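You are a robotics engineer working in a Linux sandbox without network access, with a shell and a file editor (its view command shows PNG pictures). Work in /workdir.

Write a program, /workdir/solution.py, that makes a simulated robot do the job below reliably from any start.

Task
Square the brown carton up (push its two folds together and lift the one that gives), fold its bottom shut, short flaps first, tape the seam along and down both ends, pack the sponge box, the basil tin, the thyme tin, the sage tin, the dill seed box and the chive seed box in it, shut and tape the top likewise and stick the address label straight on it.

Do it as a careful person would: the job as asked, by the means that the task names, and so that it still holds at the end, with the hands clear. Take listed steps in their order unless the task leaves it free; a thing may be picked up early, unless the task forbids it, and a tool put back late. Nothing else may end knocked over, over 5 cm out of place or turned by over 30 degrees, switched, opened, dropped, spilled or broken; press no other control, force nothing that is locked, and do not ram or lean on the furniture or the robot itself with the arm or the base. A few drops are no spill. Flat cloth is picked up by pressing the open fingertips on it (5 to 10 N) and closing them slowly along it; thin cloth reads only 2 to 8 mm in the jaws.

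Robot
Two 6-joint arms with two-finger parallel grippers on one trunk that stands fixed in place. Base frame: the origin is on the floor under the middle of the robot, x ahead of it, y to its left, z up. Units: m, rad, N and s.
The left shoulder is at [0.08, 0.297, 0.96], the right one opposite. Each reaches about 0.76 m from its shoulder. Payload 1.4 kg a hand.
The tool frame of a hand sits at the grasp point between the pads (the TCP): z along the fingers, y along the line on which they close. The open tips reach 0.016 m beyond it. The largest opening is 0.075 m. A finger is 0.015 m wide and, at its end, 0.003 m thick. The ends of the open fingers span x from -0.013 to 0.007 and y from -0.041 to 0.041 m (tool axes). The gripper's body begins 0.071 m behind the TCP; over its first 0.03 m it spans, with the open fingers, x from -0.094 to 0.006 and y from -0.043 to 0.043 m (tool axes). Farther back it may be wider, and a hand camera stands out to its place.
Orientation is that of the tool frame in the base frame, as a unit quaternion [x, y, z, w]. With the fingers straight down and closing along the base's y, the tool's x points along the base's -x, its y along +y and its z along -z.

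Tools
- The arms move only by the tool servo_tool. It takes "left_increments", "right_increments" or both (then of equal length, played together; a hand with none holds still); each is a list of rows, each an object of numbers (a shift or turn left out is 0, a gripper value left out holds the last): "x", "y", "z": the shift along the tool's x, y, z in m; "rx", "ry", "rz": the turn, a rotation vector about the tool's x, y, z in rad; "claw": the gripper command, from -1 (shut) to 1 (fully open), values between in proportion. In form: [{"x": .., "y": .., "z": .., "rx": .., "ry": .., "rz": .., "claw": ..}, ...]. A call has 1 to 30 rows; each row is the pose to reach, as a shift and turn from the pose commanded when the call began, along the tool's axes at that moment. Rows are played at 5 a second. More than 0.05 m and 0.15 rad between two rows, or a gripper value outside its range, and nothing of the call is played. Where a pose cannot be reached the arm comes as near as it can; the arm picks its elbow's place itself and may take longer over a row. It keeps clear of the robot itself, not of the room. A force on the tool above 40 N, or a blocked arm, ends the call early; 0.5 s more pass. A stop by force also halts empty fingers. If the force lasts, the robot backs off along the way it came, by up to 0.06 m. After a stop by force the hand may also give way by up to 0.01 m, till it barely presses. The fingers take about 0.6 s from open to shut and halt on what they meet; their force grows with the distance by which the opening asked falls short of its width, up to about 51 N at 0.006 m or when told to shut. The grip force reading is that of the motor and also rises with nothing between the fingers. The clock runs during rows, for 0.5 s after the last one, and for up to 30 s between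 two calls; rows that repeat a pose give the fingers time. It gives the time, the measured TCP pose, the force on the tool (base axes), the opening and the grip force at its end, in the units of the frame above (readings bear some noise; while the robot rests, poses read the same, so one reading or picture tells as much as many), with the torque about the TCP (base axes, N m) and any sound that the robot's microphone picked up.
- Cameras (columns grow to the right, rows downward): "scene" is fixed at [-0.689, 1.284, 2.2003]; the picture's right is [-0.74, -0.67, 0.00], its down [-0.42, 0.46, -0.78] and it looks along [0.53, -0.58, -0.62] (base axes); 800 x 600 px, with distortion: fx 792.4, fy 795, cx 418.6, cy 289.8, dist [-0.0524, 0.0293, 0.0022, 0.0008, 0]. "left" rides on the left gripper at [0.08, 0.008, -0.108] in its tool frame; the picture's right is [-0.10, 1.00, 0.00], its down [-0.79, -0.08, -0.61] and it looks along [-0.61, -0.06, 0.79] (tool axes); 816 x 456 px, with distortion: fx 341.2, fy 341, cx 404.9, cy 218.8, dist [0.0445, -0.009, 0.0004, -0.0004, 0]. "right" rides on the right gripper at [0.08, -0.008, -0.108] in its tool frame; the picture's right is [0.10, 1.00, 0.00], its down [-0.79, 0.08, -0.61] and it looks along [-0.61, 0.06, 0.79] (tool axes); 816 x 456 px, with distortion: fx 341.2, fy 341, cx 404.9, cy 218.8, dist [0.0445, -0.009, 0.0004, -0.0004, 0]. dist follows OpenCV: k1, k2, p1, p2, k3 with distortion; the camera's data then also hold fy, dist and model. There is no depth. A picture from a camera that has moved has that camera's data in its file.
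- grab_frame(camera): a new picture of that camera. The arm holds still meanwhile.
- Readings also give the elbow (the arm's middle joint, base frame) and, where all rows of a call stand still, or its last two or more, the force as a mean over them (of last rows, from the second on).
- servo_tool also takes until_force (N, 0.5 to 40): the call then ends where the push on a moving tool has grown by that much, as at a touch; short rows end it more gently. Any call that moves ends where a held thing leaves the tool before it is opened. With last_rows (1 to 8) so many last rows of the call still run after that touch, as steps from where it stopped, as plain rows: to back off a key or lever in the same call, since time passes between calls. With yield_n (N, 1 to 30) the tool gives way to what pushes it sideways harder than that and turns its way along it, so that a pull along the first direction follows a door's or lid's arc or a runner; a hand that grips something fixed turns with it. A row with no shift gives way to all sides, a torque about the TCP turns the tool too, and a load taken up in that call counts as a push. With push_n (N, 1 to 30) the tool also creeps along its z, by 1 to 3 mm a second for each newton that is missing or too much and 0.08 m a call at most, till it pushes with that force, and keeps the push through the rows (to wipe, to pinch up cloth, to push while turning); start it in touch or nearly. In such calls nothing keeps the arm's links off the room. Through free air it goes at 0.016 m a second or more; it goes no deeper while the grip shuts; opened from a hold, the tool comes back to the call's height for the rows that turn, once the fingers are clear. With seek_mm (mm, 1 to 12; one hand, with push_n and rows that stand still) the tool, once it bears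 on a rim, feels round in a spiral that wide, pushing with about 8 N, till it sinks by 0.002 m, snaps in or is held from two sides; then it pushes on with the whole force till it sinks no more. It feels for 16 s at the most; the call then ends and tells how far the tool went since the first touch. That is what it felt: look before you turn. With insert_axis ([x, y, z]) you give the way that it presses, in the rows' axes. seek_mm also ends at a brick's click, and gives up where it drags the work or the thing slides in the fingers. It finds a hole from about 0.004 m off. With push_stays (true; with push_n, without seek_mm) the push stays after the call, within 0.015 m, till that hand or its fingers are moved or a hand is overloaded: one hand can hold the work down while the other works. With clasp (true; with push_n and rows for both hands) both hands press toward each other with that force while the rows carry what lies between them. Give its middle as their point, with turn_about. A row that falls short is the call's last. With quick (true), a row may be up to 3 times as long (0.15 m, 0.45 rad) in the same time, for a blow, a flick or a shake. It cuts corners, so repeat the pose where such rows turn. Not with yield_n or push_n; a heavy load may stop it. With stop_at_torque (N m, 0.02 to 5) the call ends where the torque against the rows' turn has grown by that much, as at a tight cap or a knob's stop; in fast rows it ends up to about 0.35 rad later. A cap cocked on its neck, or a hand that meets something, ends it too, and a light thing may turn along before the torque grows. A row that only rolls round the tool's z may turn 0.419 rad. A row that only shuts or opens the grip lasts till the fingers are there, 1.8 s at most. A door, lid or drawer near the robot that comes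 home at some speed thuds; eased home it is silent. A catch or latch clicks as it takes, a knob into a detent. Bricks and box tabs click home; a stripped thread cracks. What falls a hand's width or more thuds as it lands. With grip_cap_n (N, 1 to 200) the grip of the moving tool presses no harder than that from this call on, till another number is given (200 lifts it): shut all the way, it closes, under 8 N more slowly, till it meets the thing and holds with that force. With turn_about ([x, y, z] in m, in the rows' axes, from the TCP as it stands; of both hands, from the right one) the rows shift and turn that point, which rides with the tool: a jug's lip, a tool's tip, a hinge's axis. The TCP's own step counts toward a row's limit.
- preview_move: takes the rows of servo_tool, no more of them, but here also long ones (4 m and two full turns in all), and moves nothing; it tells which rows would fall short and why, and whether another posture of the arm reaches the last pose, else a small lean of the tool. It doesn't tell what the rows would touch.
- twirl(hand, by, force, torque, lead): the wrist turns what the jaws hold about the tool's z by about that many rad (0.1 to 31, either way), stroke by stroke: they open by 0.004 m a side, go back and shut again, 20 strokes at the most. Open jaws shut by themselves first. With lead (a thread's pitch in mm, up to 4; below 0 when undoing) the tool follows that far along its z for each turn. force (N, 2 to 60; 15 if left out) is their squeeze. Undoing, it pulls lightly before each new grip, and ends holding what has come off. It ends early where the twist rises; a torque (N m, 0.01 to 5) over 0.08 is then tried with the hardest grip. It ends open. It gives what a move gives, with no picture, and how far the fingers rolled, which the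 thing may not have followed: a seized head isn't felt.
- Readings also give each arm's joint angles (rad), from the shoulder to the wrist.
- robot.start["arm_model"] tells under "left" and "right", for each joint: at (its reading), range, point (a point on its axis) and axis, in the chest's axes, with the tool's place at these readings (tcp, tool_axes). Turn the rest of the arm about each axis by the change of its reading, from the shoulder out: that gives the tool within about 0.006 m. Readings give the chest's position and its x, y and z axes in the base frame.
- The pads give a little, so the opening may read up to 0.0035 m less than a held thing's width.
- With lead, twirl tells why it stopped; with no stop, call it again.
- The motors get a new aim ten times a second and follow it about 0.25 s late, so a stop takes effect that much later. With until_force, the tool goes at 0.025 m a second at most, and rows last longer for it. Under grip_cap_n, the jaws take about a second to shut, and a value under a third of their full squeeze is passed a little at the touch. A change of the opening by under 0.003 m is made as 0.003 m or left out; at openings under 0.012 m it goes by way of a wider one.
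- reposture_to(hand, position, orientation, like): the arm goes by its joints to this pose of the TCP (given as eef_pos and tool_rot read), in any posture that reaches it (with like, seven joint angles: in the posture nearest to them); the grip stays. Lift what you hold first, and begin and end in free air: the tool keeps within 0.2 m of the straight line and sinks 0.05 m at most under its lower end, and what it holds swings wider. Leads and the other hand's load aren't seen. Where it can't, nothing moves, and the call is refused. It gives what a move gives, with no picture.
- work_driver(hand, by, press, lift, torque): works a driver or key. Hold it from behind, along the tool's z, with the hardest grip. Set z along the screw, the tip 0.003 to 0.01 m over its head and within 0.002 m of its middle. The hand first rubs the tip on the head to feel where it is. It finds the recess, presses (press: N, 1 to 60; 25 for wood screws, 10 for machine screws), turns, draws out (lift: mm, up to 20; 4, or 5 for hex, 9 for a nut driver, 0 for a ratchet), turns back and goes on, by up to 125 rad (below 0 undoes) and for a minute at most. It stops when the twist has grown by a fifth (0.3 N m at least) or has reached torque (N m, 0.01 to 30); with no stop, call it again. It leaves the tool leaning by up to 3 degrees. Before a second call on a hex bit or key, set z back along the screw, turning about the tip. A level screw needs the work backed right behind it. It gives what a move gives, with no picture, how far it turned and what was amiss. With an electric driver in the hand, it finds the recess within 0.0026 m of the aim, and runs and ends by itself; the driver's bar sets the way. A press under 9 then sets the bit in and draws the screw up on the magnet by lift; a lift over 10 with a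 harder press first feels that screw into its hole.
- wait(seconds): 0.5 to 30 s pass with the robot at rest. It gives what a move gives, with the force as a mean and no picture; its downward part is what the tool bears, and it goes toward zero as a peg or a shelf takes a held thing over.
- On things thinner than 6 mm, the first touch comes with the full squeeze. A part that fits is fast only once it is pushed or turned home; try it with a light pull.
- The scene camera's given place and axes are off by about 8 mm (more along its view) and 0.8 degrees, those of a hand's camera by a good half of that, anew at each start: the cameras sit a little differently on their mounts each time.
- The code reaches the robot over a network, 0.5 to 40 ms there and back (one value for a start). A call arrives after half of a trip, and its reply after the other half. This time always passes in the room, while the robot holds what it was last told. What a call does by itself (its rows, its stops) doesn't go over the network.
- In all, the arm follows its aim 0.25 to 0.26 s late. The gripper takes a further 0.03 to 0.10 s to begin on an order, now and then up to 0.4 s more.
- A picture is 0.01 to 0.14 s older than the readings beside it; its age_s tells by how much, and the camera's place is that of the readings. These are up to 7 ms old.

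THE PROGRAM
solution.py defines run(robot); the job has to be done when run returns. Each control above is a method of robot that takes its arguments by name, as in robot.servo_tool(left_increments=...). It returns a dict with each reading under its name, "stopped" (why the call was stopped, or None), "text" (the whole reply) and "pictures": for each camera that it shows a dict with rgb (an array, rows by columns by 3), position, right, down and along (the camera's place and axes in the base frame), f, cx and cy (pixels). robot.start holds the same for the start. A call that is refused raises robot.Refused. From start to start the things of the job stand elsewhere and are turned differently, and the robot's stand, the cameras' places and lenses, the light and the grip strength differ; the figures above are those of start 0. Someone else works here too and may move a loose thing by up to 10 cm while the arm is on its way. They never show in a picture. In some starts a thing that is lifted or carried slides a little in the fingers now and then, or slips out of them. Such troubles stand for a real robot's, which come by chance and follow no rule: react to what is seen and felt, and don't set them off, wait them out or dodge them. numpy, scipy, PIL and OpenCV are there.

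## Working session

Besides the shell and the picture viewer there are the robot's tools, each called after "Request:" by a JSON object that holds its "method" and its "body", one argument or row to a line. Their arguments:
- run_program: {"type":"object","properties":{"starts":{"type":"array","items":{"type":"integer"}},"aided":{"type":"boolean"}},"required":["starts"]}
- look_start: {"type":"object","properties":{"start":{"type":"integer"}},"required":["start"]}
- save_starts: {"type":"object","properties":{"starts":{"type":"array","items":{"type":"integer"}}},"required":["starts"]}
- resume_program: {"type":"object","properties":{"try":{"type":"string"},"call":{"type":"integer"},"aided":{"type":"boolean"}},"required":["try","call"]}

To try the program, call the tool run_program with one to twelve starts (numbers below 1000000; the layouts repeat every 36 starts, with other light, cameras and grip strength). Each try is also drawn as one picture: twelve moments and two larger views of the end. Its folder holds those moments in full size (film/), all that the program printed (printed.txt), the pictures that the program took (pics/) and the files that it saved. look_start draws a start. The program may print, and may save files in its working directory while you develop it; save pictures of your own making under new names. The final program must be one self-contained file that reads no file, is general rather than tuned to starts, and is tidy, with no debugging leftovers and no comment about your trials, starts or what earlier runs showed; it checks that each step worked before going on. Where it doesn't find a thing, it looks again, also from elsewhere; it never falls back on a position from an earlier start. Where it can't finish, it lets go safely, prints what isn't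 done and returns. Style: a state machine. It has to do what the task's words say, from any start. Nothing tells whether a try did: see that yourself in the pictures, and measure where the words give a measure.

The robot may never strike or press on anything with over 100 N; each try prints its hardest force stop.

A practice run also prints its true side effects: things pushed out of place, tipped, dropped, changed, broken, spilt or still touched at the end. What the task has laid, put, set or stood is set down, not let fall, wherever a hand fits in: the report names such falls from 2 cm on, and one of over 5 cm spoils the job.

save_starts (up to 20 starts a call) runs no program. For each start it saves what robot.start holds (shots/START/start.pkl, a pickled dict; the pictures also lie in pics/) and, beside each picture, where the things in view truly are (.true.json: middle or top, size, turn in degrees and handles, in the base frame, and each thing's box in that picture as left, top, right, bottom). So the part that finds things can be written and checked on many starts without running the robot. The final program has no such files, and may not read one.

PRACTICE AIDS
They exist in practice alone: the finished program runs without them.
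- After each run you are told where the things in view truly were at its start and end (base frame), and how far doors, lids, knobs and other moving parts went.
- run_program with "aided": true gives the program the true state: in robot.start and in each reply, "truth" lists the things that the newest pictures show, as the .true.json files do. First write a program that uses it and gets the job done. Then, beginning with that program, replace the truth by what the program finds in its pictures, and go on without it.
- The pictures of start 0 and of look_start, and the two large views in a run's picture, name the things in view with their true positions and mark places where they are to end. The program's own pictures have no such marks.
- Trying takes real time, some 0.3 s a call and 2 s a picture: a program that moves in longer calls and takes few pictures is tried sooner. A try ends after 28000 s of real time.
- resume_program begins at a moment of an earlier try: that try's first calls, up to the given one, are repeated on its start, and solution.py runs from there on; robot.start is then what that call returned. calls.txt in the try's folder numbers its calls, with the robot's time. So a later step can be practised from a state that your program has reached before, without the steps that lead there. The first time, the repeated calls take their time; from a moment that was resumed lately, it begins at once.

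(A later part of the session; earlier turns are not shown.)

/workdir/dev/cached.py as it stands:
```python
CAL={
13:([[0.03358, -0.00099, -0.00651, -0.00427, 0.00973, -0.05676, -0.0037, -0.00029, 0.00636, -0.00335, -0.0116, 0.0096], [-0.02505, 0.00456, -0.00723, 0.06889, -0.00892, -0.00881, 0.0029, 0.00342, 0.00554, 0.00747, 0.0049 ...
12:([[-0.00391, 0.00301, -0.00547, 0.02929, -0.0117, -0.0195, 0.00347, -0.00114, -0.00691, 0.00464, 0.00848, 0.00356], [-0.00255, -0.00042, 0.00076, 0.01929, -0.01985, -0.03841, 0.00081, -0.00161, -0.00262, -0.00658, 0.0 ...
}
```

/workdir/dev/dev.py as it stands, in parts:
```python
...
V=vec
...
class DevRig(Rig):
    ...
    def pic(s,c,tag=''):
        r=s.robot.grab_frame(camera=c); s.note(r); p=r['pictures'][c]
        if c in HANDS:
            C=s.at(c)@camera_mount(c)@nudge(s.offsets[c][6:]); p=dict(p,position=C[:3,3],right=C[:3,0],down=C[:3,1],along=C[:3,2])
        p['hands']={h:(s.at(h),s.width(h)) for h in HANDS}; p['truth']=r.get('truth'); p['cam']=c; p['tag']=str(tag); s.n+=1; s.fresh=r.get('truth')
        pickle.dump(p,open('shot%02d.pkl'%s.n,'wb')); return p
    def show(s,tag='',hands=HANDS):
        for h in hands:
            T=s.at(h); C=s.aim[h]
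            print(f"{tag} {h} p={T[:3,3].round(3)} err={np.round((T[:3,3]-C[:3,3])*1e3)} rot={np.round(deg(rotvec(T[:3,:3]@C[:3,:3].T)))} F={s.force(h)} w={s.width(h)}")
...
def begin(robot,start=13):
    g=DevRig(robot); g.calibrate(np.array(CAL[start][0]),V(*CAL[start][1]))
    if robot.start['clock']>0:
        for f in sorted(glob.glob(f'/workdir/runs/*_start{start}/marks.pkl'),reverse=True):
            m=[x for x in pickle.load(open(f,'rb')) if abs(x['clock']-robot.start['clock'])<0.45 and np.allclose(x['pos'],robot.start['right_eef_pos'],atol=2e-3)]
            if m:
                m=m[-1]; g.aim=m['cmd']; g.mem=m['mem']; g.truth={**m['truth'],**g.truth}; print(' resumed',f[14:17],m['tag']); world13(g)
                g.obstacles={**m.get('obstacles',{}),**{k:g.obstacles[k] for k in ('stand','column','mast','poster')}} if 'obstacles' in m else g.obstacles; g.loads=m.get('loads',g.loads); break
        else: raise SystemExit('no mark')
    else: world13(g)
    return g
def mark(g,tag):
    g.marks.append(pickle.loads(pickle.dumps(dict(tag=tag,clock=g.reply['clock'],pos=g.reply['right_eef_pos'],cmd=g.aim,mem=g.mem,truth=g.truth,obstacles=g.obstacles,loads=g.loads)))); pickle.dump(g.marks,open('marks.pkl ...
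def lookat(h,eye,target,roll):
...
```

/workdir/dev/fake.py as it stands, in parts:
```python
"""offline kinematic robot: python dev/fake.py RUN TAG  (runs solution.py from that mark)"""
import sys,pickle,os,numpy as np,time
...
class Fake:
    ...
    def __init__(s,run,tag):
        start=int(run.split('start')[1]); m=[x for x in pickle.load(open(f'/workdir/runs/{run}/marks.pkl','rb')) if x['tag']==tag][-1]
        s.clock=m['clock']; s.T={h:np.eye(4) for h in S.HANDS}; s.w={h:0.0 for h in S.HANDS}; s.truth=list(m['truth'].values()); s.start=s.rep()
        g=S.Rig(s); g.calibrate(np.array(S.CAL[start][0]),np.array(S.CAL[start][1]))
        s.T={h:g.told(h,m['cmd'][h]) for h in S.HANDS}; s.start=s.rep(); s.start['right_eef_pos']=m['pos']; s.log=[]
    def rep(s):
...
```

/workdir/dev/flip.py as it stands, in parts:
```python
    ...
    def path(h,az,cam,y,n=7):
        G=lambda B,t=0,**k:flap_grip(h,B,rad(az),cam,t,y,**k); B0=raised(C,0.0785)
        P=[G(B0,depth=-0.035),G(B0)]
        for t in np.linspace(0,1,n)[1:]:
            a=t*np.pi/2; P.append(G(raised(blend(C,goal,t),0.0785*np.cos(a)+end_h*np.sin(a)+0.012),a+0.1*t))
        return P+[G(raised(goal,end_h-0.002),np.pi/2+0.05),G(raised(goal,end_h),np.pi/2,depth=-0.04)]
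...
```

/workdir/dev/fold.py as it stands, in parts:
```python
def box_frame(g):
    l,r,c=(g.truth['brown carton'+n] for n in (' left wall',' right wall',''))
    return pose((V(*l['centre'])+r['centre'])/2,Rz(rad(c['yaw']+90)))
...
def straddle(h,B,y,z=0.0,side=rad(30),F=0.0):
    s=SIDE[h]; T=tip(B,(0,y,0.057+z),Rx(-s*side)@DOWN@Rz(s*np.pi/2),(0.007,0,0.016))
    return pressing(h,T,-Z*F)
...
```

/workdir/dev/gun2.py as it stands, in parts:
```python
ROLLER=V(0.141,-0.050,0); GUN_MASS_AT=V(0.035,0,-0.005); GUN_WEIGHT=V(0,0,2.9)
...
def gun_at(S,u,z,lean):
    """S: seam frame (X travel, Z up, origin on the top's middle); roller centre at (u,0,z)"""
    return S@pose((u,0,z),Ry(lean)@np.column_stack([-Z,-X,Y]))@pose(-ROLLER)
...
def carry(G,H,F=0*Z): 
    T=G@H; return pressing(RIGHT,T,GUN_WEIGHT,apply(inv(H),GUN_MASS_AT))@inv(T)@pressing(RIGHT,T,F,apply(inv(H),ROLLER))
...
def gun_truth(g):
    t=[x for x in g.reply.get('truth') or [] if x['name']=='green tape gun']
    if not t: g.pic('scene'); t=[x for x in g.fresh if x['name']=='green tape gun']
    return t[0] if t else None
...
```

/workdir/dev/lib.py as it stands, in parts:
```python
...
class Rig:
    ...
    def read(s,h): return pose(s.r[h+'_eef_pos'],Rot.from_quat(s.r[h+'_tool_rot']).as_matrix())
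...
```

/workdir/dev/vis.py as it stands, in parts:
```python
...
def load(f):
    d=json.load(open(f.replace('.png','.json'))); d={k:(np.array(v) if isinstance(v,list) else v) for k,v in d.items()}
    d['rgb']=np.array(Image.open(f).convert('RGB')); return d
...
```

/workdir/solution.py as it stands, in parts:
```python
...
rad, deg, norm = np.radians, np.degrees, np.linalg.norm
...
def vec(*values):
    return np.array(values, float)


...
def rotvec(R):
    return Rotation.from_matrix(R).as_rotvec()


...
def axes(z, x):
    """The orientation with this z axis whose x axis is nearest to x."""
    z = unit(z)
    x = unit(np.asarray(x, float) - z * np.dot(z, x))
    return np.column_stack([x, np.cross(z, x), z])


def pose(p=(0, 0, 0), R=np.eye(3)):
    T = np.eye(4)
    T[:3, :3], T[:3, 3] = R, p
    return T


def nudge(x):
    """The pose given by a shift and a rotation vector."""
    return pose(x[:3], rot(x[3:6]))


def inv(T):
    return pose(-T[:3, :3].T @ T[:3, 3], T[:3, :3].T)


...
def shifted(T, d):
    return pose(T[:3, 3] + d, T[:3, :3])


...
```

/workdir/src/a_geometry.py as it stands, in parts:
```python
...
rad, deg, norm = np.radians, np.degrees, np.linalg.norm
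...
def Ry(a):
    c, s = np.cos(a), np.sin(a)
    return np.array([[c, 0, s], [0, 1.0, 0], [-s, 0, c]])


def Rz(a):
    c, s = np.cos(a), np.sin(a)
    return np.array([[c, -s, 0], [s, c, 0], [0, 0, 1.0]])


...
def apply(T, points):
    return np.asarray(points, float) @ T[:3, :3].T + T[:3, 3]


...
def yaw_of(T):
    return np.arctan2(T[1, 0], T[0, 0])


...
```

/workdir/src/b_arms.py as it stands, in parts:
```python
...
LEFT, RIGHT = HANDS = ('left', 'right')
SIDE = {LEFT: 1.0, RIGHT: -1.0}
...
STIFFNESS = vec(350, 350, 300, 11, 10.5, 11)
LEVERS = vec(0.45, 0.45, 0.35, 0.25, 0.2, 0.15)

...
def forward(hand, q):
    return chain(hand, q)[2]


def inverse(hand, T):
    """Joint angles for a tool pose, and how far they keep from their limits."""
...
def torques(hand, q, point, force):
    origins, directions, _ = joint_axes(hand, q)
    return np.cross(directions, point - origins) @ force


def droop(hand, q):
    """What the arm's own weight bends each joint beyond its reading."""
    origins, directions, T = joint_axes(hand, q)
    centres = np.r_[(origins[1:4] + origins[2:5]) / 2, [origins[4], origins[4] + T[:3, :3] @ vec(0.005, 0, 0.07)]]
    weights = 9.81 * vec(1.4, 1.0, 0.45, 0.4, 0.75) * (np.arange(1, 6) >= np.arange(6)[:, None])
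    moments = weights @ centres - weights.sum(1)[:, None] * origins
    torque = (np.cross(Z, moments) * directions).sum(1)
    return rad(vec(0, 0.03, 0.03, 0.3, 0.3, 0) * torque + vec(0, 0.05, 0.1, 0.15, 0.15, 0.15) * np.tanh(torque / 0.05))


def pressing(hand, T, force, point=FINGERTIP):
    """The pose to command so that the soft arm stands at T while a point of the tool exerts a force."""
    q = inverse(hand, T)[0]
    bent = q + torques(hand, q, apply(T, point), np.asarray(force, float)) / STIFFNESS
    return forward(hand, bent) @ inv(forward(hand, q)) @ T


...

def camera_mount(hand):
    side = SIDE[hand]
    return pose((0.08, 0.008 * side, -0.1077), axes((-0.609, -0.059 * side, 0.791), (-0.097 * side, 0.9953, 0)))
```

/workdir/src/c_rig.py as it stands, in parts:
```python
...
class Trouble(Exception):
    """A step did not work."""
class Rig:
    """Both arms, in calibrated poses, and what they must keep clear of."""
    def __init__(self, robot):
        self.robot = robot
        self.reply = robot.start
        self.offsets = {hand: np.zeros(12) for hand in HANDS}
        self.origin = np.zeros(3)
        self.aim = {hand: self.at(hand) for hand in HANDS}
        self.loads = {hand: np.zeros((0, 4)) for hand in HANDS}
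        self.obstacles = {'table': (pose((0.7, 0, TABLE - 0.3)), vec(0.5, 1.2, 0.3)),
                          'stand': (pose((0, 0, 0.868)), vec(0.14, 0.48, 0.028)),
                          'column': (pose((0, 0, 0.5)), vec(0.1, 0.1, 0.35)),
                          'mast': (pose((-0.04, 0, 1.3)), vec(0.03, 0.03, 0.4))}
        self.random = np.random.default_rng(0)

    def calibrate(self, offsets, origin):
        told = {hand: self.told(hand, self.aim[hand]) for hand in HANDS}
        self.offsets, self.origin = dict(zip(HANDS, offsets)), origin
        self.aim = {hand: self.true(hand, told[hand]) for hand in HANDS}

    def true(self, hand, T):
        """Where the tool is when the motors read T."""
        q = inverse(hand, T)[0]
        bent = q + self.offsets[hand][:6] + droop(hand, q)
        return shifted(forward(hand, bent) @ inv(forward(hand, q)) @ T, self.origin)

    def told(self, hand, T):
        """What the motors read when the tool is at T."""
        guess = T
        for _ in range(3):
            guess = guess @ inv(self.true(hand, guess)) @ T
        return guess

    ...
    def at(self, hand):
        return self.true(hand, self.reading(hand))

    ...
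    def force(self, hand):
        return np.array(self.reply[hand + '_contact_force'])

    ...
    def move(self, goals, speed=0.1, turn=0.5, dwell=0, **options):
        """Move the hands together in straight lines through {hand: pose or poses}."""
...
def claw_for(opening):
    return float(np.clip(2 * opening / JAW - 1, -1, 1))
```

```bash
cd /workdir && python - <<'EOF'
import re
s=open('src/b_arms.py').read()
s=s.replace('''def pressing(hand''','''def actual(hand, q, errors):
    """The tool's pose at readings q, given the joints' errors and the tool's shift in the resting posture."""
    return shifted(forward(hand, q + errors[:6] + droop(hand, q)), errors[6:9] - RESTING_LEVERS[hand] @ errors[:6])


def pressing(hand''')
s=s.replace('''def droop(hand''','''RESTING_LEVERS = {hand: torques(hand, RESTING, forward(hand, RESTING)[:3, 3], np.eye(3)).T for hand in HANDS}


def droop(hand''')
s=s.replace('''LEVERS = vec(0.45''','''RESTING = vec(0, 0.2, 1.7, 1.24, 1.57, 0)
LEVERS = vec(0.45''',1)
s=s.replace('''def camera_mount(hand):
    side = SIDE[hand]
    return pose((0.08, 0.008 * side, -0.1077), axes((-0.609, -0.059 * side, 0.791), (-0.097 * side, 0.9953, 0)))
''','''def camera_mount(hand, errors=np.zeros(15)):
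    side = SIDE[hand]
    R = axes((-0.609, -0.059 * side, 0.791), (-0.097 * side, 0.9953, 0))
    return pose((0.08, 0.008 * side, -0.1077), R) @ nudge(errors[9:])
''')
open('src/b_arms.py','w').write(s)
s=open('src/c_rig.py').read()
s=s.replace('''        self.offsets = {hand: np.zeros(12) for hand in HANDS}
        self.origin = np.zeros(3)
''','''        self.errors = {hand: np.zeros(15) for hand in HANDS}
''')
s=s.replace('''    def calibrate(self, offsets, origin):''','''    def calibrate(self, errors):''')
s=s.replace('''        self.offsets, self.origin = dict(zip(HANDS, offsets)), origin
''','''        self.errors = dict(zip(HANDS, errors))
''')
s=s.replace('''        bent = q + self.offsets[hand][:6] + droop(hand, q)
        return shifted(forward(hand, bent) @ inv(forward(hand, q)) @ T, self.origin)
''','''        return actual(hand, q, self.errors[hand]) @ inv(forward(hand, q)) @ T
''')
open('src/c_rig.py','w').write(s)
EOF
cat > src/d_sight.py <<'EOF'
# ------------------------------------------------------------------ pictures and calibration

ERROR_SIZES = np.r_[rad([0.25, 0.4, 0.6, 2.5, 1.5, 1.5]), [0.003] * 3, [0.003, 0.003, 0.004], rad([0.6] * 3)]
WOBBLE = np.r_[[0.0006] * 3, rad([0.12] * 3)]


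class View:
    """A picture and the pose of the camera that took it."""

    def __init__(self, picture, hand=None, q=None):
        self.rgb, self.hand, self.q = picture['rgb'], hand, q
        self.lens = np.array([[picture['f'], 0, picture['cx']], [0, picture['fy'], picture['cy']], [0, 0, 1]])
        self.dist = np.array(picture['dist'], float)
        self.pose = pose(picture['position'], np.column_stack([picture[k] for k in ('right', 'down', 'along')]))

    def place(self, errors):
        self.pose = actual(self.hand, self.q, errors) @ camera_mount(self.hand, errors)
        return self.pose

    def slopes(self, pixels):
        return cv2.undistortPoints(np.array(pixels, float).reshape(-1, 1, 2), self.lens, self.dist).reshape(-1, 2)

    def rays(self, pixels):
        slopes = self.slopes(pixels)
        return np.c_[slopes, np.ones(len(slopes))] @ self.pose[:3, :3].T

    def at_height(self, pixels, height):
        rays, eye = self.rays(pixels), self.pose[:3, 3]
        return eye + rays * ((height - eye[2]) / rays[:, 2:])

    def project(self, points):
        """Pixels of points; far outside the picture for those that the lens does not cover."""
        x, y, depth = np.moveaxis((np.asarray(points, float) - self.pose[:3, 3]) @ self.pose[:3, :3], -1, 0)
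        x, y = (a / np.maximum(depth, 1e-4) for a in (x, y))
        k1, k2, p1, p2, k3 = self.dist
        r = x * x + y * y
        gain = 1 + r * (k1 + r * (k2 + r * k3))
        bent = np.stack([x * gain + 2 * p1 * x * y + p2 * (r + 2 * x * x), y * gain + 2 * p2 * x * y + p1 * (r + 2 * y * y)], -1)
        covered = r < 1.3 * norm(self.lens[:2, 2] / self.lens[0, 0]) ** 2
        return np.where(covered[..., None], bent * self.lens.diagonal()[:2] + self.lens[:2, 2], -1e4)


def find_tracks(views):
    """Marks seen in three or more views, each as rows of view number and the two slopes of its ray."""
    sift = cv2.SIFT_create(nfeatures=2500, contrastThreshold=0.012)
    greys = [cv2.cvtColor(view.rgb, cv2.COLOR_RGB2GRAY) for view in views]
    spots, marks = [], []
    for grey, view in zip(greys, views):
        same = np.array([g for g, other in zip(greys, views) if other.hand == view.hand])
        gripper = (np.percentile(same, 80, axis=0) < 0.55 * np.median(same) + 15).astype('uint8')
        gripper[420:] = 1
        free = cv2.resize(1 - cv2.dilate(gripper, np.ones((11, 11))), None, fx=2, fy=2)
        even = np.clip(grey * (120 / np.median(grey)), 0, 255).astype('uint8')
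        keys, words = sift.detectAndCompute(cv2.resize(even, None, fx=2, fy=2, interpolation=cv2.INTER_CUBIC), free)
        spots.append(view.slopes(np.array([key.pt for key in keys]) / 2 - 0.375))
        marks.append(np.sqrt(words / words.sum(1, keepdims=True)))
    parent = {}

    def root(a):
        while parent.setdefault(a, a) != a:
            a = parent[a]
        return a

    for i, j in itertools.combinations(range(len(views)), 2):
        likeness = marks[i] @ marks[j].T
        rows, best = np.arange(len(likeness)), likeness.argmax(1)
        mutual, top = likeness.argmax(0)[best] == rows, likeness[rows, best]
        likeness[rows, best] = 0
        good = np.flatnonzero(mutual & (1 - top < 0.6 * (1 - likeness.max(1))))
        if len(good) >= 15:
            fits = cv2.findEssentialMat(spots[i][good], spots[j][best[good]], np.eye(3), cv2.RANSAC, 0.999, 0.0024)[1]
            for a in good[fits.ravel() > 0] if fits is not None and fits.sum() >= 12 else ():
                parent[root((i, a))] = root((j, best[a]))
    groups = {}
    for a in list(parent):
        groups.setdefault(root(a), []).append(a)
    return [np.array([(i, *spots[i][k]) for i, k in group]) for group in groups.values()
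            if len({i for i, _ in group}) == len(group) >= 3]


def meeting_point(eyes, rays):
    """Where rays come nearest to each other, and how well that is defined."""
    rays = rays / norm(rays, axis=1, keepdims=True)
    across = np.eye(3) - rays[:, :, None] * rays[:, None, :]
    total = across.sum(0)
    return np.linalg.solve(total + 1e-9 * np.eye(3), np.einsum('nij,nj->i', across, eyes)), np.linalg.eigvalsh(total)[0]


def adjust(views, tracks):
    """Bundle adjustment: both arms' errors, the marks' places and how many marks each view shows."""
    count, arms = len(views), [HANDS.index(view.hand) for view in views]
    errors, wobble = np.zeros((2, 15)), np.zeros((count, 6))

    def cameras():
        return np.array([view.place(errors[arm]) @ nudge(w) for view, arm, w in zip(views, arms, wobble)])

    C, points, seen = cameras(), [], []
    for track in tracks:
        i = track[:, 0].astype(int)
        rays = np.einsum('nij,nj->ni', C[i, :3, :3], np.c_[track[:, 1:], np.ones(len(i))])
        point, spread = meeting_point(C[i, :3, 3], rays)
        if spread > 0.02 and 0.2 < point[0] < 1.2 and 0.6 < point[2] < 1.3 and (((point - C[i, :3, 3]) * rays).sum(1) > 0.1).all():
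            seen.append(np.c_[track, np.full(len(i), len(points))])
            points.append(point)
    if len(points) < 50:
        raise Trouble('too few marks to calibrate on')
    seen, points = np.concatenate(seen), np.array(points)
    i, slopes, j = seen[:, 0].astype(int), seen[:, 1:3], seen[:, 3].astype(int)
    sizes, pixel = np.r_[ERROR_SIZES, ERROR_SIZES, np.tile(WOBBLE, count)], 0.5 / views[0].lens[0, 0]
    for step in range(22):
        C = cameras()
        local = np.einsum('nji,nj->ni', C[i, :3, :3], points[j] - C[i, :3, 3])
        depth = np.maximum(local[:, 2:], 0.05)
        miss = (local[:, :2] / depth - slopes) / pixel
        weight = 1 / (1 + (norm(miss, axis=1) / max(1.2, 60 * 0.7 ** step)) ** 2)
        lens = np.concatenate([np.eye(2) / depth[:, None], (-local[:, :2] / depth ** 2)[:, :, None]], axis=2) / pixel
        by_camera = np.concatenate([-lens, np.cross(lens, local[:, None])], axis=2)
        by_point = lens @ C[i, :3, :3].transpose(0, 2, 1)
        Wc, Wp = (J.transpose(0, 2, 1) * weight[:, None, None] for J in (by_camera, by_point))
        Hp, gp = np.tile(10 * np.eye(3), (len(points), 1, 1)), np.zeros((len(points), 3))
        Hc, gc, joint = np.zeros((count, 6, 6)), np.zeros((count, 6)), np.zeros((len(points), count, 6, 3))
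        np.add.at(Hp, j, Wp @ by_point)
        np.add.at(gp, j, (Wp @ miss[:, :, None])[..., 0])
        np.add.at(Hc, i, Wc @ by_camera)
        np.add.at(gc, i, (Wc @ miss[:, :, None])[..., 0])
        joint[j, i] = Wc @ by_point
        joint, Hp = joint.reshape(len(points), count * 6, 3), np.linalg.inv(Hp)
        H = block_diag(*Hc) - np.tensordot(joint @ Hp, joint, ([0, 2], [0, 2]))
        g = gc.ravel() - np.einsum('pij,pj->i', joint @ Hp, gp)
        M = np.c_[np.zeros((count * 6, 30)), np.eye(count * 6)]
        for k, (view, arm) in enumerate(zip(views, arms)):
            moved = [view.place(errors[arm] + change) for change in np.eye(15) * 1e-5]
            moved = inv(view.place(errors[arm])) @ moved
            M[k * 6:k * 6 + 6, arm * 15:arm * 15 + 15] = np.c_[moved[:, :3, 3], rotvec(moved[:, :3, :3])].T / 1e-5
        change = -np.linalg.solve(M.T @ H @ M + np.diag(sizes ** -2), M.T @ g + np.r_[errors.ravel(), wobble.ravel()] / sizes ** 2)
        errors += change[:30].reshape(2, 15)
        wobble += change[30:].reshape(count, 6)
        points -= np.einsum('pij,pj->pi', Hp, gp + np.einsum('pji,j->pi', joint, M @ change))
    for view, camera in zip(views, cameras()):
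        view.pose = camera
    return errors, points[np.bincount(j, weight > 0.5) >= 3], np.bincount(i, weight > 0.5, count)


EOF
cat > dev/mk.sh <<'EOF'
#!/bin/bash
cd /workdir; cat src/[a-d]_*.py dev/cached.py dev/dev.py "$@" > solution.py
EOF
dev/mk.sh; cat > /tmp/t.py <<'EOF'
import sys; sys.path.insert(0,'/workdir')
from solution import *
for n in (13,12):
    shots,tracks,x,info,truth=pickle.load(open(f'dev/cal{n}.pkl','rb'))
    views=[View(s['pic'],s['hand'],s['q']) for s in shots]; t=time.time()
    e,P,c=adjust(views,[np.array(t) for t in tracks]); print(time.time()-t); print((e*1e3).round(1)); print(len(P),c)
    for h,ee in zip(HANDS,e): print(h,'org',(ee[6:9]-RESTING_LEVERS[h]@ee[:6])*1e3)
    z=P[(P[:,2]<0.80),2]; print(np.histogram(z,np.arange(0.73,0.80,0.002)))
    print(repr(e.round(5).tolist()))
EOF
python /tmp/t.py
```

```text
4.371289968490601
[[  4.1   0.9  -3.9  -8.4   9.9 -56.7   0.1   0.1  -0.1  -3.9  -0.7   6.8  -3.4 -11.6  10. ]
 [  4.    0.4 -11.1  76.2  -9.2  -9.    0.4  -0.    0.1   2.9   3.9   5.1   7.2   5.4  -3.5]]
1547 [155. 286. 255. 348. 243. 192. 259. 307. 326. 350. 311. 325. 156. 158. 211. 238. 157. 322. 193. 293.  57. 265. 104. 203. 311. 123. 215. 170. 188. 250. 261. 187. 185. 262. 316. 292.  71. 349. 127.
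 132. 138. 317. 367. 246.]
left org [-2.9654 -2.8613 -0.3008]
right org [15.8228 -2.3016 -5.4316]
(array([ 0,  6,  3,  3,  8, 15,  3,  6, 17, 15, 10, 10,  5,  6,  1,  0,  2,  0,  7, 49, 13,  7,  6,  3,  5,  4, 10,  9, 85, 40,  5,  2,  3,  9,  8]), array([0.73 , 0.732, 0.734, 0.736, 0.738, 0.74 , 0.742, 0.744, 0.746, 0.748, 0.75 , 0.752, 0.754, 0.756, 0.758, 0.76 , 0.762, 0.764, 0.766, 0.768, 0.77 , 0.772, 0.774, 0.776, 0.778, 0.78 , 0.782,
       0.784, 0.786, 0.788, 0.79 , 0.792, 0.794, 0.796, 0.798, 0.8  ]))
[[0.00413, 0.00086, -0.00392, -0.00836, 0.00992, -0.05672, 7e-05, 0.00013, -8e-05, -0.00385, -0.00067, 0.0068, -0.00342, -0.01156, 0.00999], [0.00401, 0.00044, -0.01106, 0.07618, -0.00923, -0.00901, 0.00041, -4e-05, 7e-05, 0.00292, 0.00387, 0.0051, 0.00721, 0.00538, -0.00352]]
4.470277309417725
[[ -2.7   4.6  -7.5  29.6 -11.6 -18.9  -0.1   0.    0.5   3.2  -1.4  -6.9   4.5   8.5   3.9]
 [ -3.    0.1  -1.   20.4 -19.9 -38.2   0.3  -0.   -0.4   0.9  -1.7  -2.7  -6.6   5.1  -5.3]]
1693 [247. 235. 297. 318. 290. 168. 247. 221. 311. 373. 387. 389. 106. 178. 293. 206. 221. 359. 246. 395.  62. 336.  91. 221. 320. 146. 251. 198. 230. 280. 333. 143. 314. 308. 304. 344.  60. 439. 175.
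 142. 114. 342. 335. 265.]
left org [ 5.1046  0.3628 -1.1418]
right org [ 4.9733 -0.8138 -1.4483]
(array([ 3, 15, 12, 11, 11,  7, 21, 17, 33, 37, 14, 12,  7,  5,  6,  4,  7,  5, 15, 44, 25,  9, 12, 45, 56,  5,  8, 19, 42, 15,  3,  7,  2,  6,  5]), array([0.73 , 0.732, 0.734, 0.736, 0.738, 0.74 , 0.742, 0.744, 0.746, 0.748, 0.75 , 0.752, 0.754, 0.756, 0.758, 0.76 , 0.762, 0.764, 0.766, 0.768, 0.77 , 0.772, 0.774, 0.776, 0.778, 0.78 , 0.782,
       0.784, 0.786, 0.788, 0.79 , 0.792, 0.794, 0.796, 0.798, 0.8  ]))
[[-0.00268, 0.00461, -0.00746, 0.02965, -0.01161, -0.01887, -8e-05, 1e-05, 0.0005, 0.00325, -0.00136, -0.00686, 0.00454, 0.00846, 0.00386], [-0.00297, 0.00013, -0.00099, 0.02038, -0.0199, -0.03816, 0.00034, -2e-05, -0.00039, 0.00086, -0.0017, -0.00266, -0.00658, 0.00506, -0.00533]]
```

```bash
cd /workdir && cat >> dev/cached.py <<'EOF'
ERR={13:[[0.00413, 0.00086, -0.00392, -0.00836, 0.00992, -0.05672, 7e-05, 0.00013, -8e-05, -0.00385, -0.00067, 0.0068, -0.00342, -0.01156, 0.00999], [0.00401, 0.00044, -0.01106, 0.07618, -0.00923, -0.00901, 0.00041, -4e-05, 7e-05, 0.00292, 0.00387, 0.0051, 0.00721, 0.00538, -0.00352]],
12:[[-0.00268, 0.00461, -0.00746, 0.02965, -0.01161, -0.01887, -8e-05, 1e-05, 0.0005, 0.00325, -0.00136, -0.00686, 0.00454, 0.00846, 0.00386], [-0.00297, 0.00013, -0.00099, 0.02038, -0.0199, -0.03816, 0.00034, -2e-05, -0.00039, 0.00086, -0.0017, -0.00266, -0.00658, 0.00506, -0.00533]]}
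def old_told(start,h,T):
    def true(T):
        q=inverse(h,T)[0]; return shifted(forward(h,q+np.array(CAL[start][0][HANDS.index(h)][:6])+droop(h,q))@inv(forward(h,q))@T,CAL[start][1])
    G=T
    for _ in range(4): G=G@inv(true(G))@T
    return G
EOF
python - <<'EOF'
s=open('dev/dev.py').read()
s=s.replace("camera_mount(c)@nudge(s.offsets[c][6:])","camera_mount(c,s.errors[c])")
s=s.replace("g.calibrate(np.array(CAL[start][0]),V(*CAL[start][1]))","g.calibrate(np.array(ERR[start]))")
s=s.replace("g.aim=m['cmd'];","g.aim={h:g.true(h,m['told'][h] if 'told' in m else old_told(start,h,m['cmd'][h])) for h in HANDS};")
s=s.replace("cmd=g.aim,","told={h:g.told(h,g.aim[h]) for h in HANDS},")
open('dev/dev.py','w').write(s)
s=open('dev/fake.py').read()
s=s.replace("""        g=S.Rig(s); g.calibrate(np.array(S.CAL[start][0]),np.array(S.CAL[start][1]))
        s.T={h:g.told(h,m['cmd'][h]) for h in S.HANDS};""","""        s.T={h:m['told'][h] if 'told' in m else S.old_told(start,h,m['cmd'][h]) for h in S.HANDS};""")
open('dev/fake.py','w').write(s)
EOF
cat runs/049_start13/printed.txt | tail -20; python dev/sm.py 049 2 3 4 -c 2 -s 0.8
```

```text
 resumed 048 long
[array([  0.026,   0.05 ,   0.034,   0.58 ,  -0.36 , -70.   ]), array([ 0.022,  0.053,  0.025,  0.28 , -0.3  , 60.   ]), array([ 0.022,  0.033,  0.024,  0.28 , -0.28 , 60.   ])]
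grip centre [ 1.1 -1.3  0.3] handle [-91.9 -20.2  -0.3] tilt 0 0.4 0.0219
up centre [-1.  -2.1 -0.8] handle [-94.1 -20.9  -0.7] tilt 0 0.1 0.0219
over centre [-14.9  18.5   1.5] handle [-107.7   -1.3    2.4] tilt 1 0.1 0.0219
[ 0.58  -0.36   0.778] -70.0 {'name': 'green tape gun', 'centre': [0.595, -0.335, 0.775], 'size': [0.307, 0.125, 0.058], 'yaw': -70.0, 'tilt': 8, 'foot_top_z': [0.731, 0.82], 'handles': [[0.547, -0.253, 0.782]]}
MARK parked 171.7
grip centre [-17.5  19.7  -0.7] handle [-110.7    0.3   -1.5] tilt 1 0.1 0.0219
up centre [-19.   18.6  -3.5] handle [-111.6   -1.8   -3.7] tilt 0 0.5 0.0219
ready centre [-17.4   3.  -15.1] handle [-111.4  -13.9  -14.7] tilt 89 88.8 0.0219
 right p=[ 0.479 -0.192  1.084] err=[ -2.  -1. -24.] rot=[-1.  5. -0.] F=[ 5.8  0.1 -2. ] w=0.0219
MARK ready 191.2
```

View /tmp/m.png

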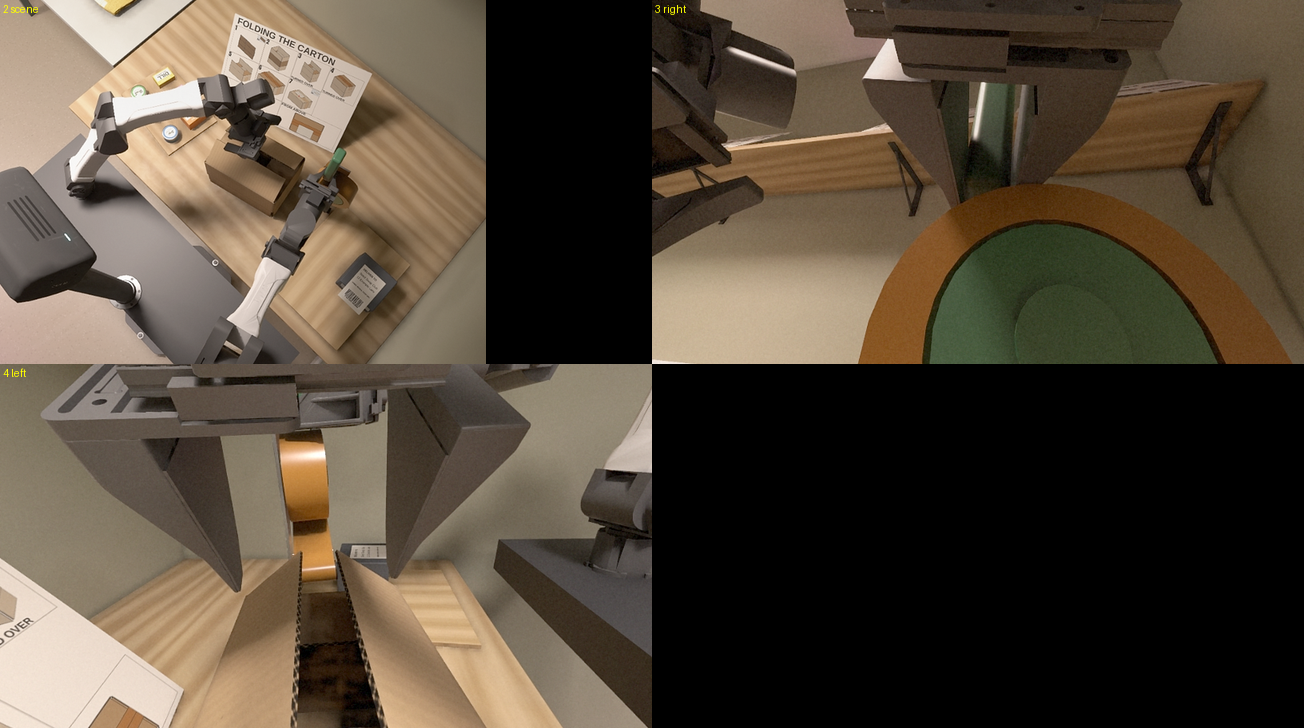

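```bash
cd /workdir && cat > dev/tape.py <<'EOF'
def true_hold(g,H):
    """re-estimate tool-in-gun from the truth (slide along gx, gz, pivot about gy)"""
    t=gun_truth(g); T=g.at(RIGHT)
    def res(x):
        G=T@inv(H)@pose((x[0],0,x[1]),Ry(x[2])); return np.r_[G[:3,3]-t['centre'],apply(G,(-0.093,-0.017,0))-t['handles'][0],0.06*(np.arccos(G[2,2])-rad(t['tilt']))]
    s=least_squares(res,np.zeros(3)); x=s.x; print('  hold',(x*(1e3,1e3,57.3)).round(1),'res',(s.fun*1e3).round(1))
    return inv(pose((x[0],0,x[1]),Ry(x[2])))@H
def seam(B,top=0.9235): return pose((*B[:2,3],top),Rz(yaw_of(B)+np.pi/2))
def roller(g,S,H): 
    G=inv(S)@g.at(RIGHT)@inv(H); return (apply(G,ROLLER)*1e3).round(1), round(deg(np.arctan2(-G[0,0],-G[2,0])),1), (S[:3,:3].T@g.force(RIGHT)).round(1)
def tstate(g,S,H,tag):
    t={x['name']:x for x in g.reply.get('truth') or []}; c=t.get('brown carton')
    print(tag,*roller(g,S,H),'box',(apply(inv(S),c['centre'])*1e3).round(),c['yaw'],c['tilt'] if c else '',[round(x['now']) for n,x in sorted(t.items()) if 'now' in x],[n for n in t if 'tape' in n and 'gun' not in n and 'board' not in n]) if c else print(tag,*roller(g,S,H))
EOF
cat > dev/e16.py <<'EOF'
def run(robot):
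    g=begin(robot); g.pic('scene'); B=box_frame(g); S=seam(B); H=true_hold(g,REV); g.mem.update(B=B,H=H); print(B[:3,3],deg(yaw_of(B)))
    def gun(u,z,lean=0,F=(0,0,0)): return carry(gun_at(S,u,z,rad(lean)),H,S[:3,:3]@F)
    g.move({RIGHT:gun(-0.16,-0.03)},speed=0.05,dwell=2); tstate(g,S,H,'pre')
    g.move({LEFT:straddle(LEFT,B,0.0,0.06)},claw={LEFT:claw_for(0.055)},dwell=2)
    g.move({LEFT:straddle(LEFT,B,0.0,0.01)},speed=0.05); g.move({LEFT:straddle(LEFT,B,0.0,0,F=14)},speed=0.05,dwell=2); tstate(g,S,H,'held'); g.show('',[LEFT])
    g.move({RIGHT:gun(-0.14,-0.055)},speed=0.05,dwell=2); tstate(g,S,H,'near'); g.pic('scene'); g.pic(LEFT); mark(g,'near')
    for F in (0,3,6):
        g.move({RIGHT:gun(-0.125,-0.055,F=(F,0,0))},speed=0.02,dwell=3); tstate(g,S,H,f'F{F}')
    for z in (-0.045,-0.03,-0.015,0):
        g.move({RIGHT:gun(-0.125,z,F=(5,0,0))},speed=0.02,dwell=2); tstate(g,S,H,z)
    g.pic('scene'); g.pic(LEFT)
    for a in (30,60,90):
        n=V(-np.cos(rad(a)),0,np.sin(rad(a))); g.move({RIGHT:gun(-0.1135+0.0115*n[0],0.0115*n[2],F=-5*n)},speed=0.02,dwell=2); tstate(g,S,H,a)
    for u in (-0.1,-0.08,-0.06):
        g.move({RIGHT:gun(u,0.0115,F=(0,0,-6))},speed=0.02,dwell=2); tstate(g,S,H,u)
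    g.pic('scene'); g.pic(LEFT); mark(g,'top'); print(g.reply['text'][-1500:])
EOF
dev/mk.sh dev/flip1.py dev/fold.py dev/gun2.py dev/tape.py dev/e16.py; tail -3 runs/049_start13/calls.txt
```

```text
80 191.3 s grab_frame
81 191.3 s grab_frame
82 191.3 s grab_frame
```

Request:
{"method": "resume_program", "body": {
  "try": "049_start13",
  "call": 82,
  "aided": true
}}

```text
start 13: the program ran to its end; ended at 222 s after 25 calls; force stops 0; side effects: pa gun is still touched; carton back bottom is still touched; carton front bottom is still touched; picture: runs/051_start13/film.png
truly, at the start (base frame, m): brown carton middle [0.397, 0.074, 0.742], turned -80.0 degrees; sponge box middle [0.458, 0.271, 0.77], turned 175.0 degrees; brown carton inside top [0.353, 0.067, 0.818], turned -80.0 degrees; basil tin middle [0.385, 0.453, 0.765], turned 164.0 degrees; thyme tin middle [0.373, 0.366, 0.765], turned 172.0 degrees; sage tin middle [0.361, 0.279, 0.765], turned -180.0 degrees; dill seed box middle [0.482, 0.442, 0.761], turned 169.0 degrees; chive seed box middle [0.471, 0.36, 0.761], turned 172.0 degrees; address label middle [0.402, -0.449, 0.824], turned -90.0 degrees; brown carton front bottom flap middle [0.309, 0.059, 0.742], turned to 0.0 degrees (shut 90.0, open 0.0); brown carton left bottom flap middle [0.307, 0.094, 0.748], turned to 0.0 degrees (shut 90.0, open 0.0); brown carton back bottom flap middle [0.334, -0.089, 0.751], turned to 0.0 degrees (shut 90.0, open 0.0); goods board middle [0.423, 0.359, 0.744], turned 172.0 degrees; brown carton left wall middle [0.391, 0.109, 0.748], turned to 2.0 degrees (shut 90.0, open 0.0); brown carton back wall middle [0.422, -0.074, 0.751], turned to 178.0 degrees (shut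 90.0, open 0.0); brown carton left top flap middle [0.474, 0.123, 0.748], turned to 0.0 degrees (shut 90.0, open 0.0)
truly, at the end (base frame, m): brown carton middle [0.362, -0.008, 0.866], turned -77.0 degrees; brown carton inside top [0.437, 0.009, 0.911], turned -77.0 degrees; basil tin middle [0.385, 0.453, 0.765], turned 164.0 degrees; sage tin middle [0.362, 0.279, 0.765], turned -180.0 degrees; dill seed box middle [0.482, 0.442, 0.761], turned 170.0 degrees; chive seed box middle [0.471, 0.361, 0.761], turned 172.0 degrees; address label middle [0.402, -0.449, 0.824], turned -90.0 degrees; brown carton front bottom flap middle [0.399, 0.001, 0.918], turned to 89.0 degrees (shut 90.0, open 0.0); brown carton back bottom flap middle [0.476, 0.013, 0.917], turned to 89.6 degrees (shut 90.0, open 0.0); green tape gun middle [0.453, -0.141, 1.037], turned -120.0 degrees; brown carton left bottom flap middle [0.42, 0.078, 0.913], turned to 89.7 degrees (shut 90.0, open 0.0); brown carton right bottom flap middle [0.455, -0.065, 0.913], turned to 91.0 degrees (shut 90.0, open 0.0); brown carton back wall middle [0.513, 0.022, 0.866], turned to 92.1 degrees (shut 90.0, open 0.0); brown carton right wall middle [0.463, -0.102, 0.866], turned to 87.9 degrees (shut 90.0, open 0.0); brown carton front top flap middle [0.363, -0.008, 0.778], turned to 1.9 degrees (shut 90.0, open 0.0); brown carton right top flap middle [0.463, -0.102, 0.782], turned to -0.0 degrees (shut 90.0, open 0.0)
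truly, parts that move: brown carton front bottom flap turns from 90 (shut) to 0 (open) degrees: 0 at the start, 0 to 89 on the way, 89 at the end; brown carton left bottom flap turns from 90 (shut) to 0 (open) degrees: 0 at the start, 0 to 89.7 on the way, 89.7 at the end; brown carton back bottom flap turns from 90 (shut) to 0 (open) degrees: 0 at the start, 0 to 89.6 on the way, 89.6 at the end; brown carton left wall turns from 90 (shut) to 0 (open) degrees: 2 at the start, 2 to 2 on the way, 2 at the end; brown carton back wall turns from 90 (shut) to 0 (open) degrees: 178 at the start, 92.1 to 178 on the way, 92.1 at the end; brown carton left top flap turns from 90 (shut) to 0 (open) degrees: 0 at the start, 0 to 0 on the way, 0 at the end; brown carton right bottom flap turns from 90 (shut) to 0 (open) degrees: 91 at the start, 91 to 91 on the way, 91 at the end; brown carton right wall turns from 90 (shut) to 0 (open) degrees: 87.4 at the start, 87.4 to 87.9 on the way, 87.9 at the end
3.4  -59.5] -0.0 [-1.7  0.5 -1.8] box [  1.  72. -57.] -78.0 90 [85, 1, 92, 85, 2, 90, 91, 88] []
MARK near 199.4
F0 [-127.     3.7  -59.5] 0.4 [-0.8  2.6 -3.7] box [  1.  72. -57.] -78.0 90 [85, 92, 85, 2, 90, 91, 0, 88] []
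F3 [-122.6    4.   -59.2] 0.2 [-4.   4.  -4.2] box [  3.  73. -57.] -77.0 90 [86, 92, 86, 2, 90, 91, 0, 88] []
F6 [-113.5    3.6  -57.6] -1.3 [-2.6 -0.7 -5.4] box [ 10.  75. -57.] -77.0 90 [89, 92, 88, 2, 90, 91, 0, 88] []
-0.045 [-114.2    3.   -47.1] -1.3 [-1.5 -1.4 -6.8] box [ 10.  75. -57.] -77.0 90 [89, 92, 88, 2, 90, 91, 0, 88] []
-0.03 [-114.2    2.2  -31.2] -1.4 [-1.8 -0.1 -7.9] box [ 11.  74. -57.] -77.0 90 [89, 92, 88, 2, 90, 91, 0, 88] []
-0.015 [-114.2    2.2  -16.9] -1.3 [-2.  -1.1 -7.9] box [ 11.  74. -57.] -77.0 90 [89, 92, 88, 2, 90, 91, 0, 88] []
0 [-108.3   -1.2    2.7] -2.7 [-2.1  0.  -5.3] box [ 11.  74. -57.] -77.0 90 [89, 92, 89, 2, 90, 91, 0, 88] []
30 [-106.9    2.4    3.6] -2.3 [-1.8 -2.6 -2.5] box [ 11.  74. -57.] -77.0 90 [90, 92, 89, 2, 90, 91, 0, 88] []
60 [-114.7   22.5  -16.2] 0.1 [-1.6 -0.5 -6.4] box [ 11.  75. -57.] -77.0 90 [90, 92, 89, 2, 90, 91, 0, 88] []
90 [-120.9   27.7  -21.8] 2.2 [-1.1 -1.1 -5.7] box [ 11.  75. -57.] -77.0 90 [90, 92, 89, 2, 90, 91, 0, 88] []
-0.1 [-114.7   32.6  -28.2] 3.7 [-1.5  1.1 -5.3] box [ 11.  75. -57.] -77.0 90 [90, 92, 89, 2, 90, 91, 0, 88] []
-0.08 [-112.8   33.3  -31.2] 7.2 [-6.   2.2 -6.3] box [ 11.  75. -57.] -77.0 90 [90, 92, 89, 2, 90, 91, 0, 88] []
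-0.06 [-110.4   35.4  -32.9] 10.6 [-7.6  3.8 -5.6] box [ 11.  75. -57.] -77.0 90 [90, 92, 89, 2, 90, 91, 0, 88] []
MARK top 222.3
clock: 222.3
left_eef_pos: [0.4312, 0.0124, 0.9358]
left_tool_rot: [0.584, 0.777, -0.162, 0.171]
left_contact_force: [-0.2, 0.6, 9.2]
left_mean force: [0.38, 0.81, 9.57]
left_wrist_torque: [-0.03, -0.01, -0.1]
left_gripper_width: 0.055
left_grasp_force: 0.0
left_joint angles: [0.595, 0.6, 0.0, 1.229, 0.97, 1.232, -0.637]
left_elbow: [0.2, 0.205, 1.178]
right_eef_pos: [0.4406, -0.1132, 1.0773]
right_tool_rot: [-0.102, 0.729, -0.003, 0.677]
right_contact_force: [-2.1, -8.2, -5.6]
right_mean force: [-2.31, -8.4, -5.56]
right_wrist_torque: [-0.61, -0.23, 0.22]
right_gripper_width: 0.0219
right_grasp_force: 51.0
right_joint angles: [0.663, -0.213, 0.0, 2.332, -0.45, 2.098, -0.096]
right_elbow: [0.0319, -0.3221, 1.218]
right joints allow a turn about the tool's z of: [1.92, -1.92]
chest position: [-0.0, 0.0001, 0.9598]
chest axes: [[1.0, 0.0, 0.0001], [0.0, 1.0, 0.0001], [-0.0001, -0.0001, 1.0]]
```

```bash
cd /workdir && head -8 runs/051_start13/printed.txt; python dev/sm.py 051 2 3 4 5 6 7 -c 2 -s 0.75 -crop 200 120 560 380
```

```text
 resumed 049 ready
  hold [-22.8  -0.6   0. ] res [-0.2  1.3  0.5 -0.4  1.4 -0.5 -0.2]
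[ 0.438 -0.003  0.866] 12.0
pre [-158.8    4.8  -34.8] 0.1 [ 0.1 -4.4 -4. ] box [  1.  73. -57.] -78.0 90 [53, 0, 93, 52, 2, 89, 91, 87] []
held [-158.6    4.8  -35. ] 0.1 [ 0.1 -3.1 -3.8] box [  1.  72. -57.] -78.0 90 [85, 1, 92, 85, 2, 90, 91, 88] []
 left p=[0.435 0.003 0.934] err=[ 13. -16.  12.] rot=[-5. -3. -1.] F=[ 0.1 -1.7  9. ] w=0.0547
near [-139.3    3.4  -59.5] -0.0 [-1.7  0.5 -1.8] box [  1.  72. -57.] -78.0 90 [85, 1, 92, 85, 2, 90, 91, 88] []
MARK near 199.4
```

View /tmp/m.png

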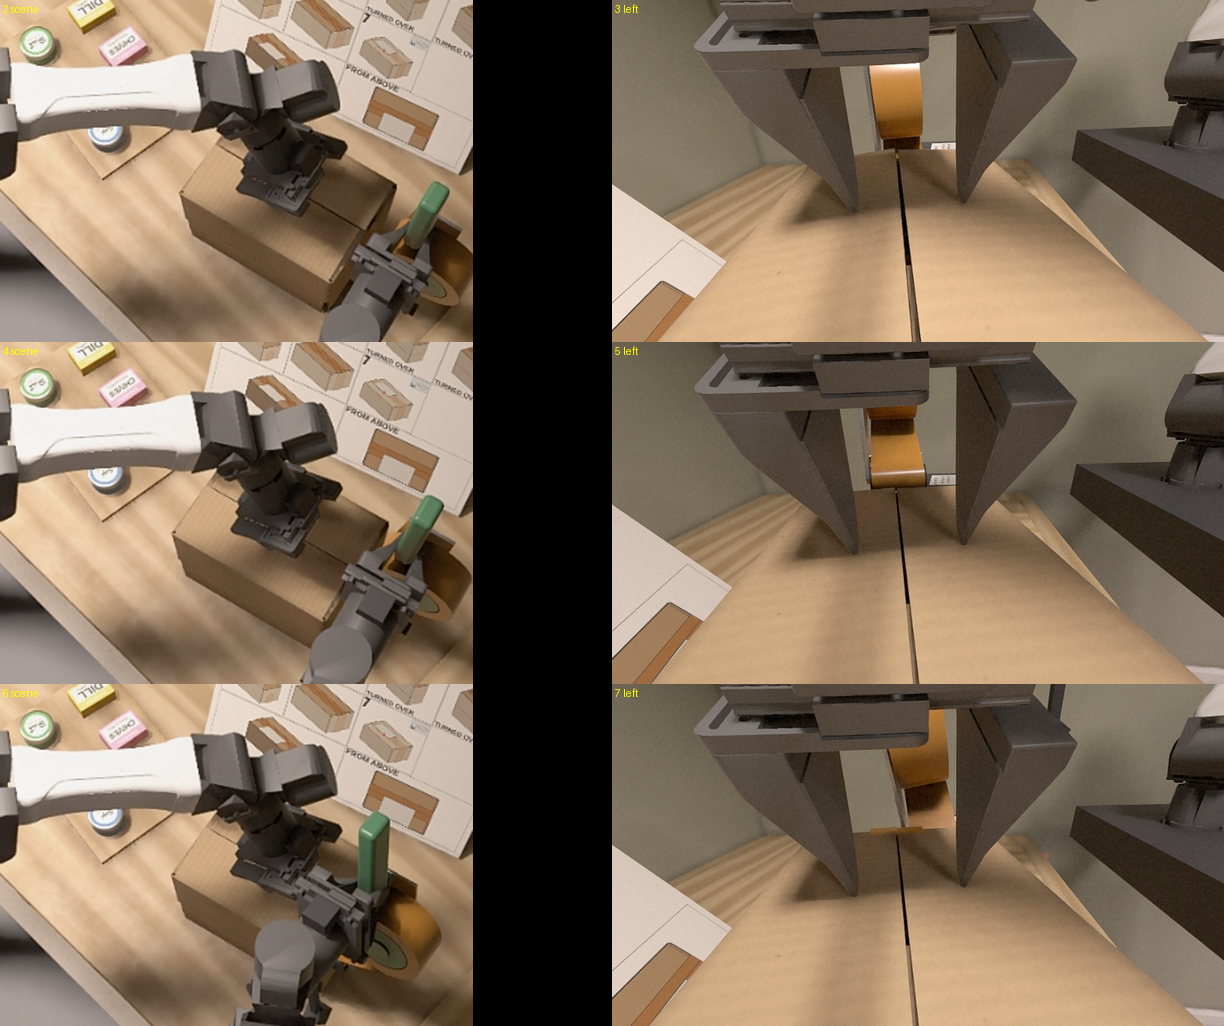

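```bash
cd /workdir && ls runs/051_start13/film; python -c "
from PIL import Image
im=Image.open('runs/051_start13/film.png'); print(im.size)
w,h=im.size; im.crop((0,h-600,w,h)).save('/tmp/m.png')"
```

```text
00_191s.png
01_191s.png
02_191s.png
03_199s.png
04_199s.png
05_210s.png
06_210s.png
07_212s.png
08_212s.png
09_222s.png
10_222s.png
11_222s.png
(1280, 1000)
```

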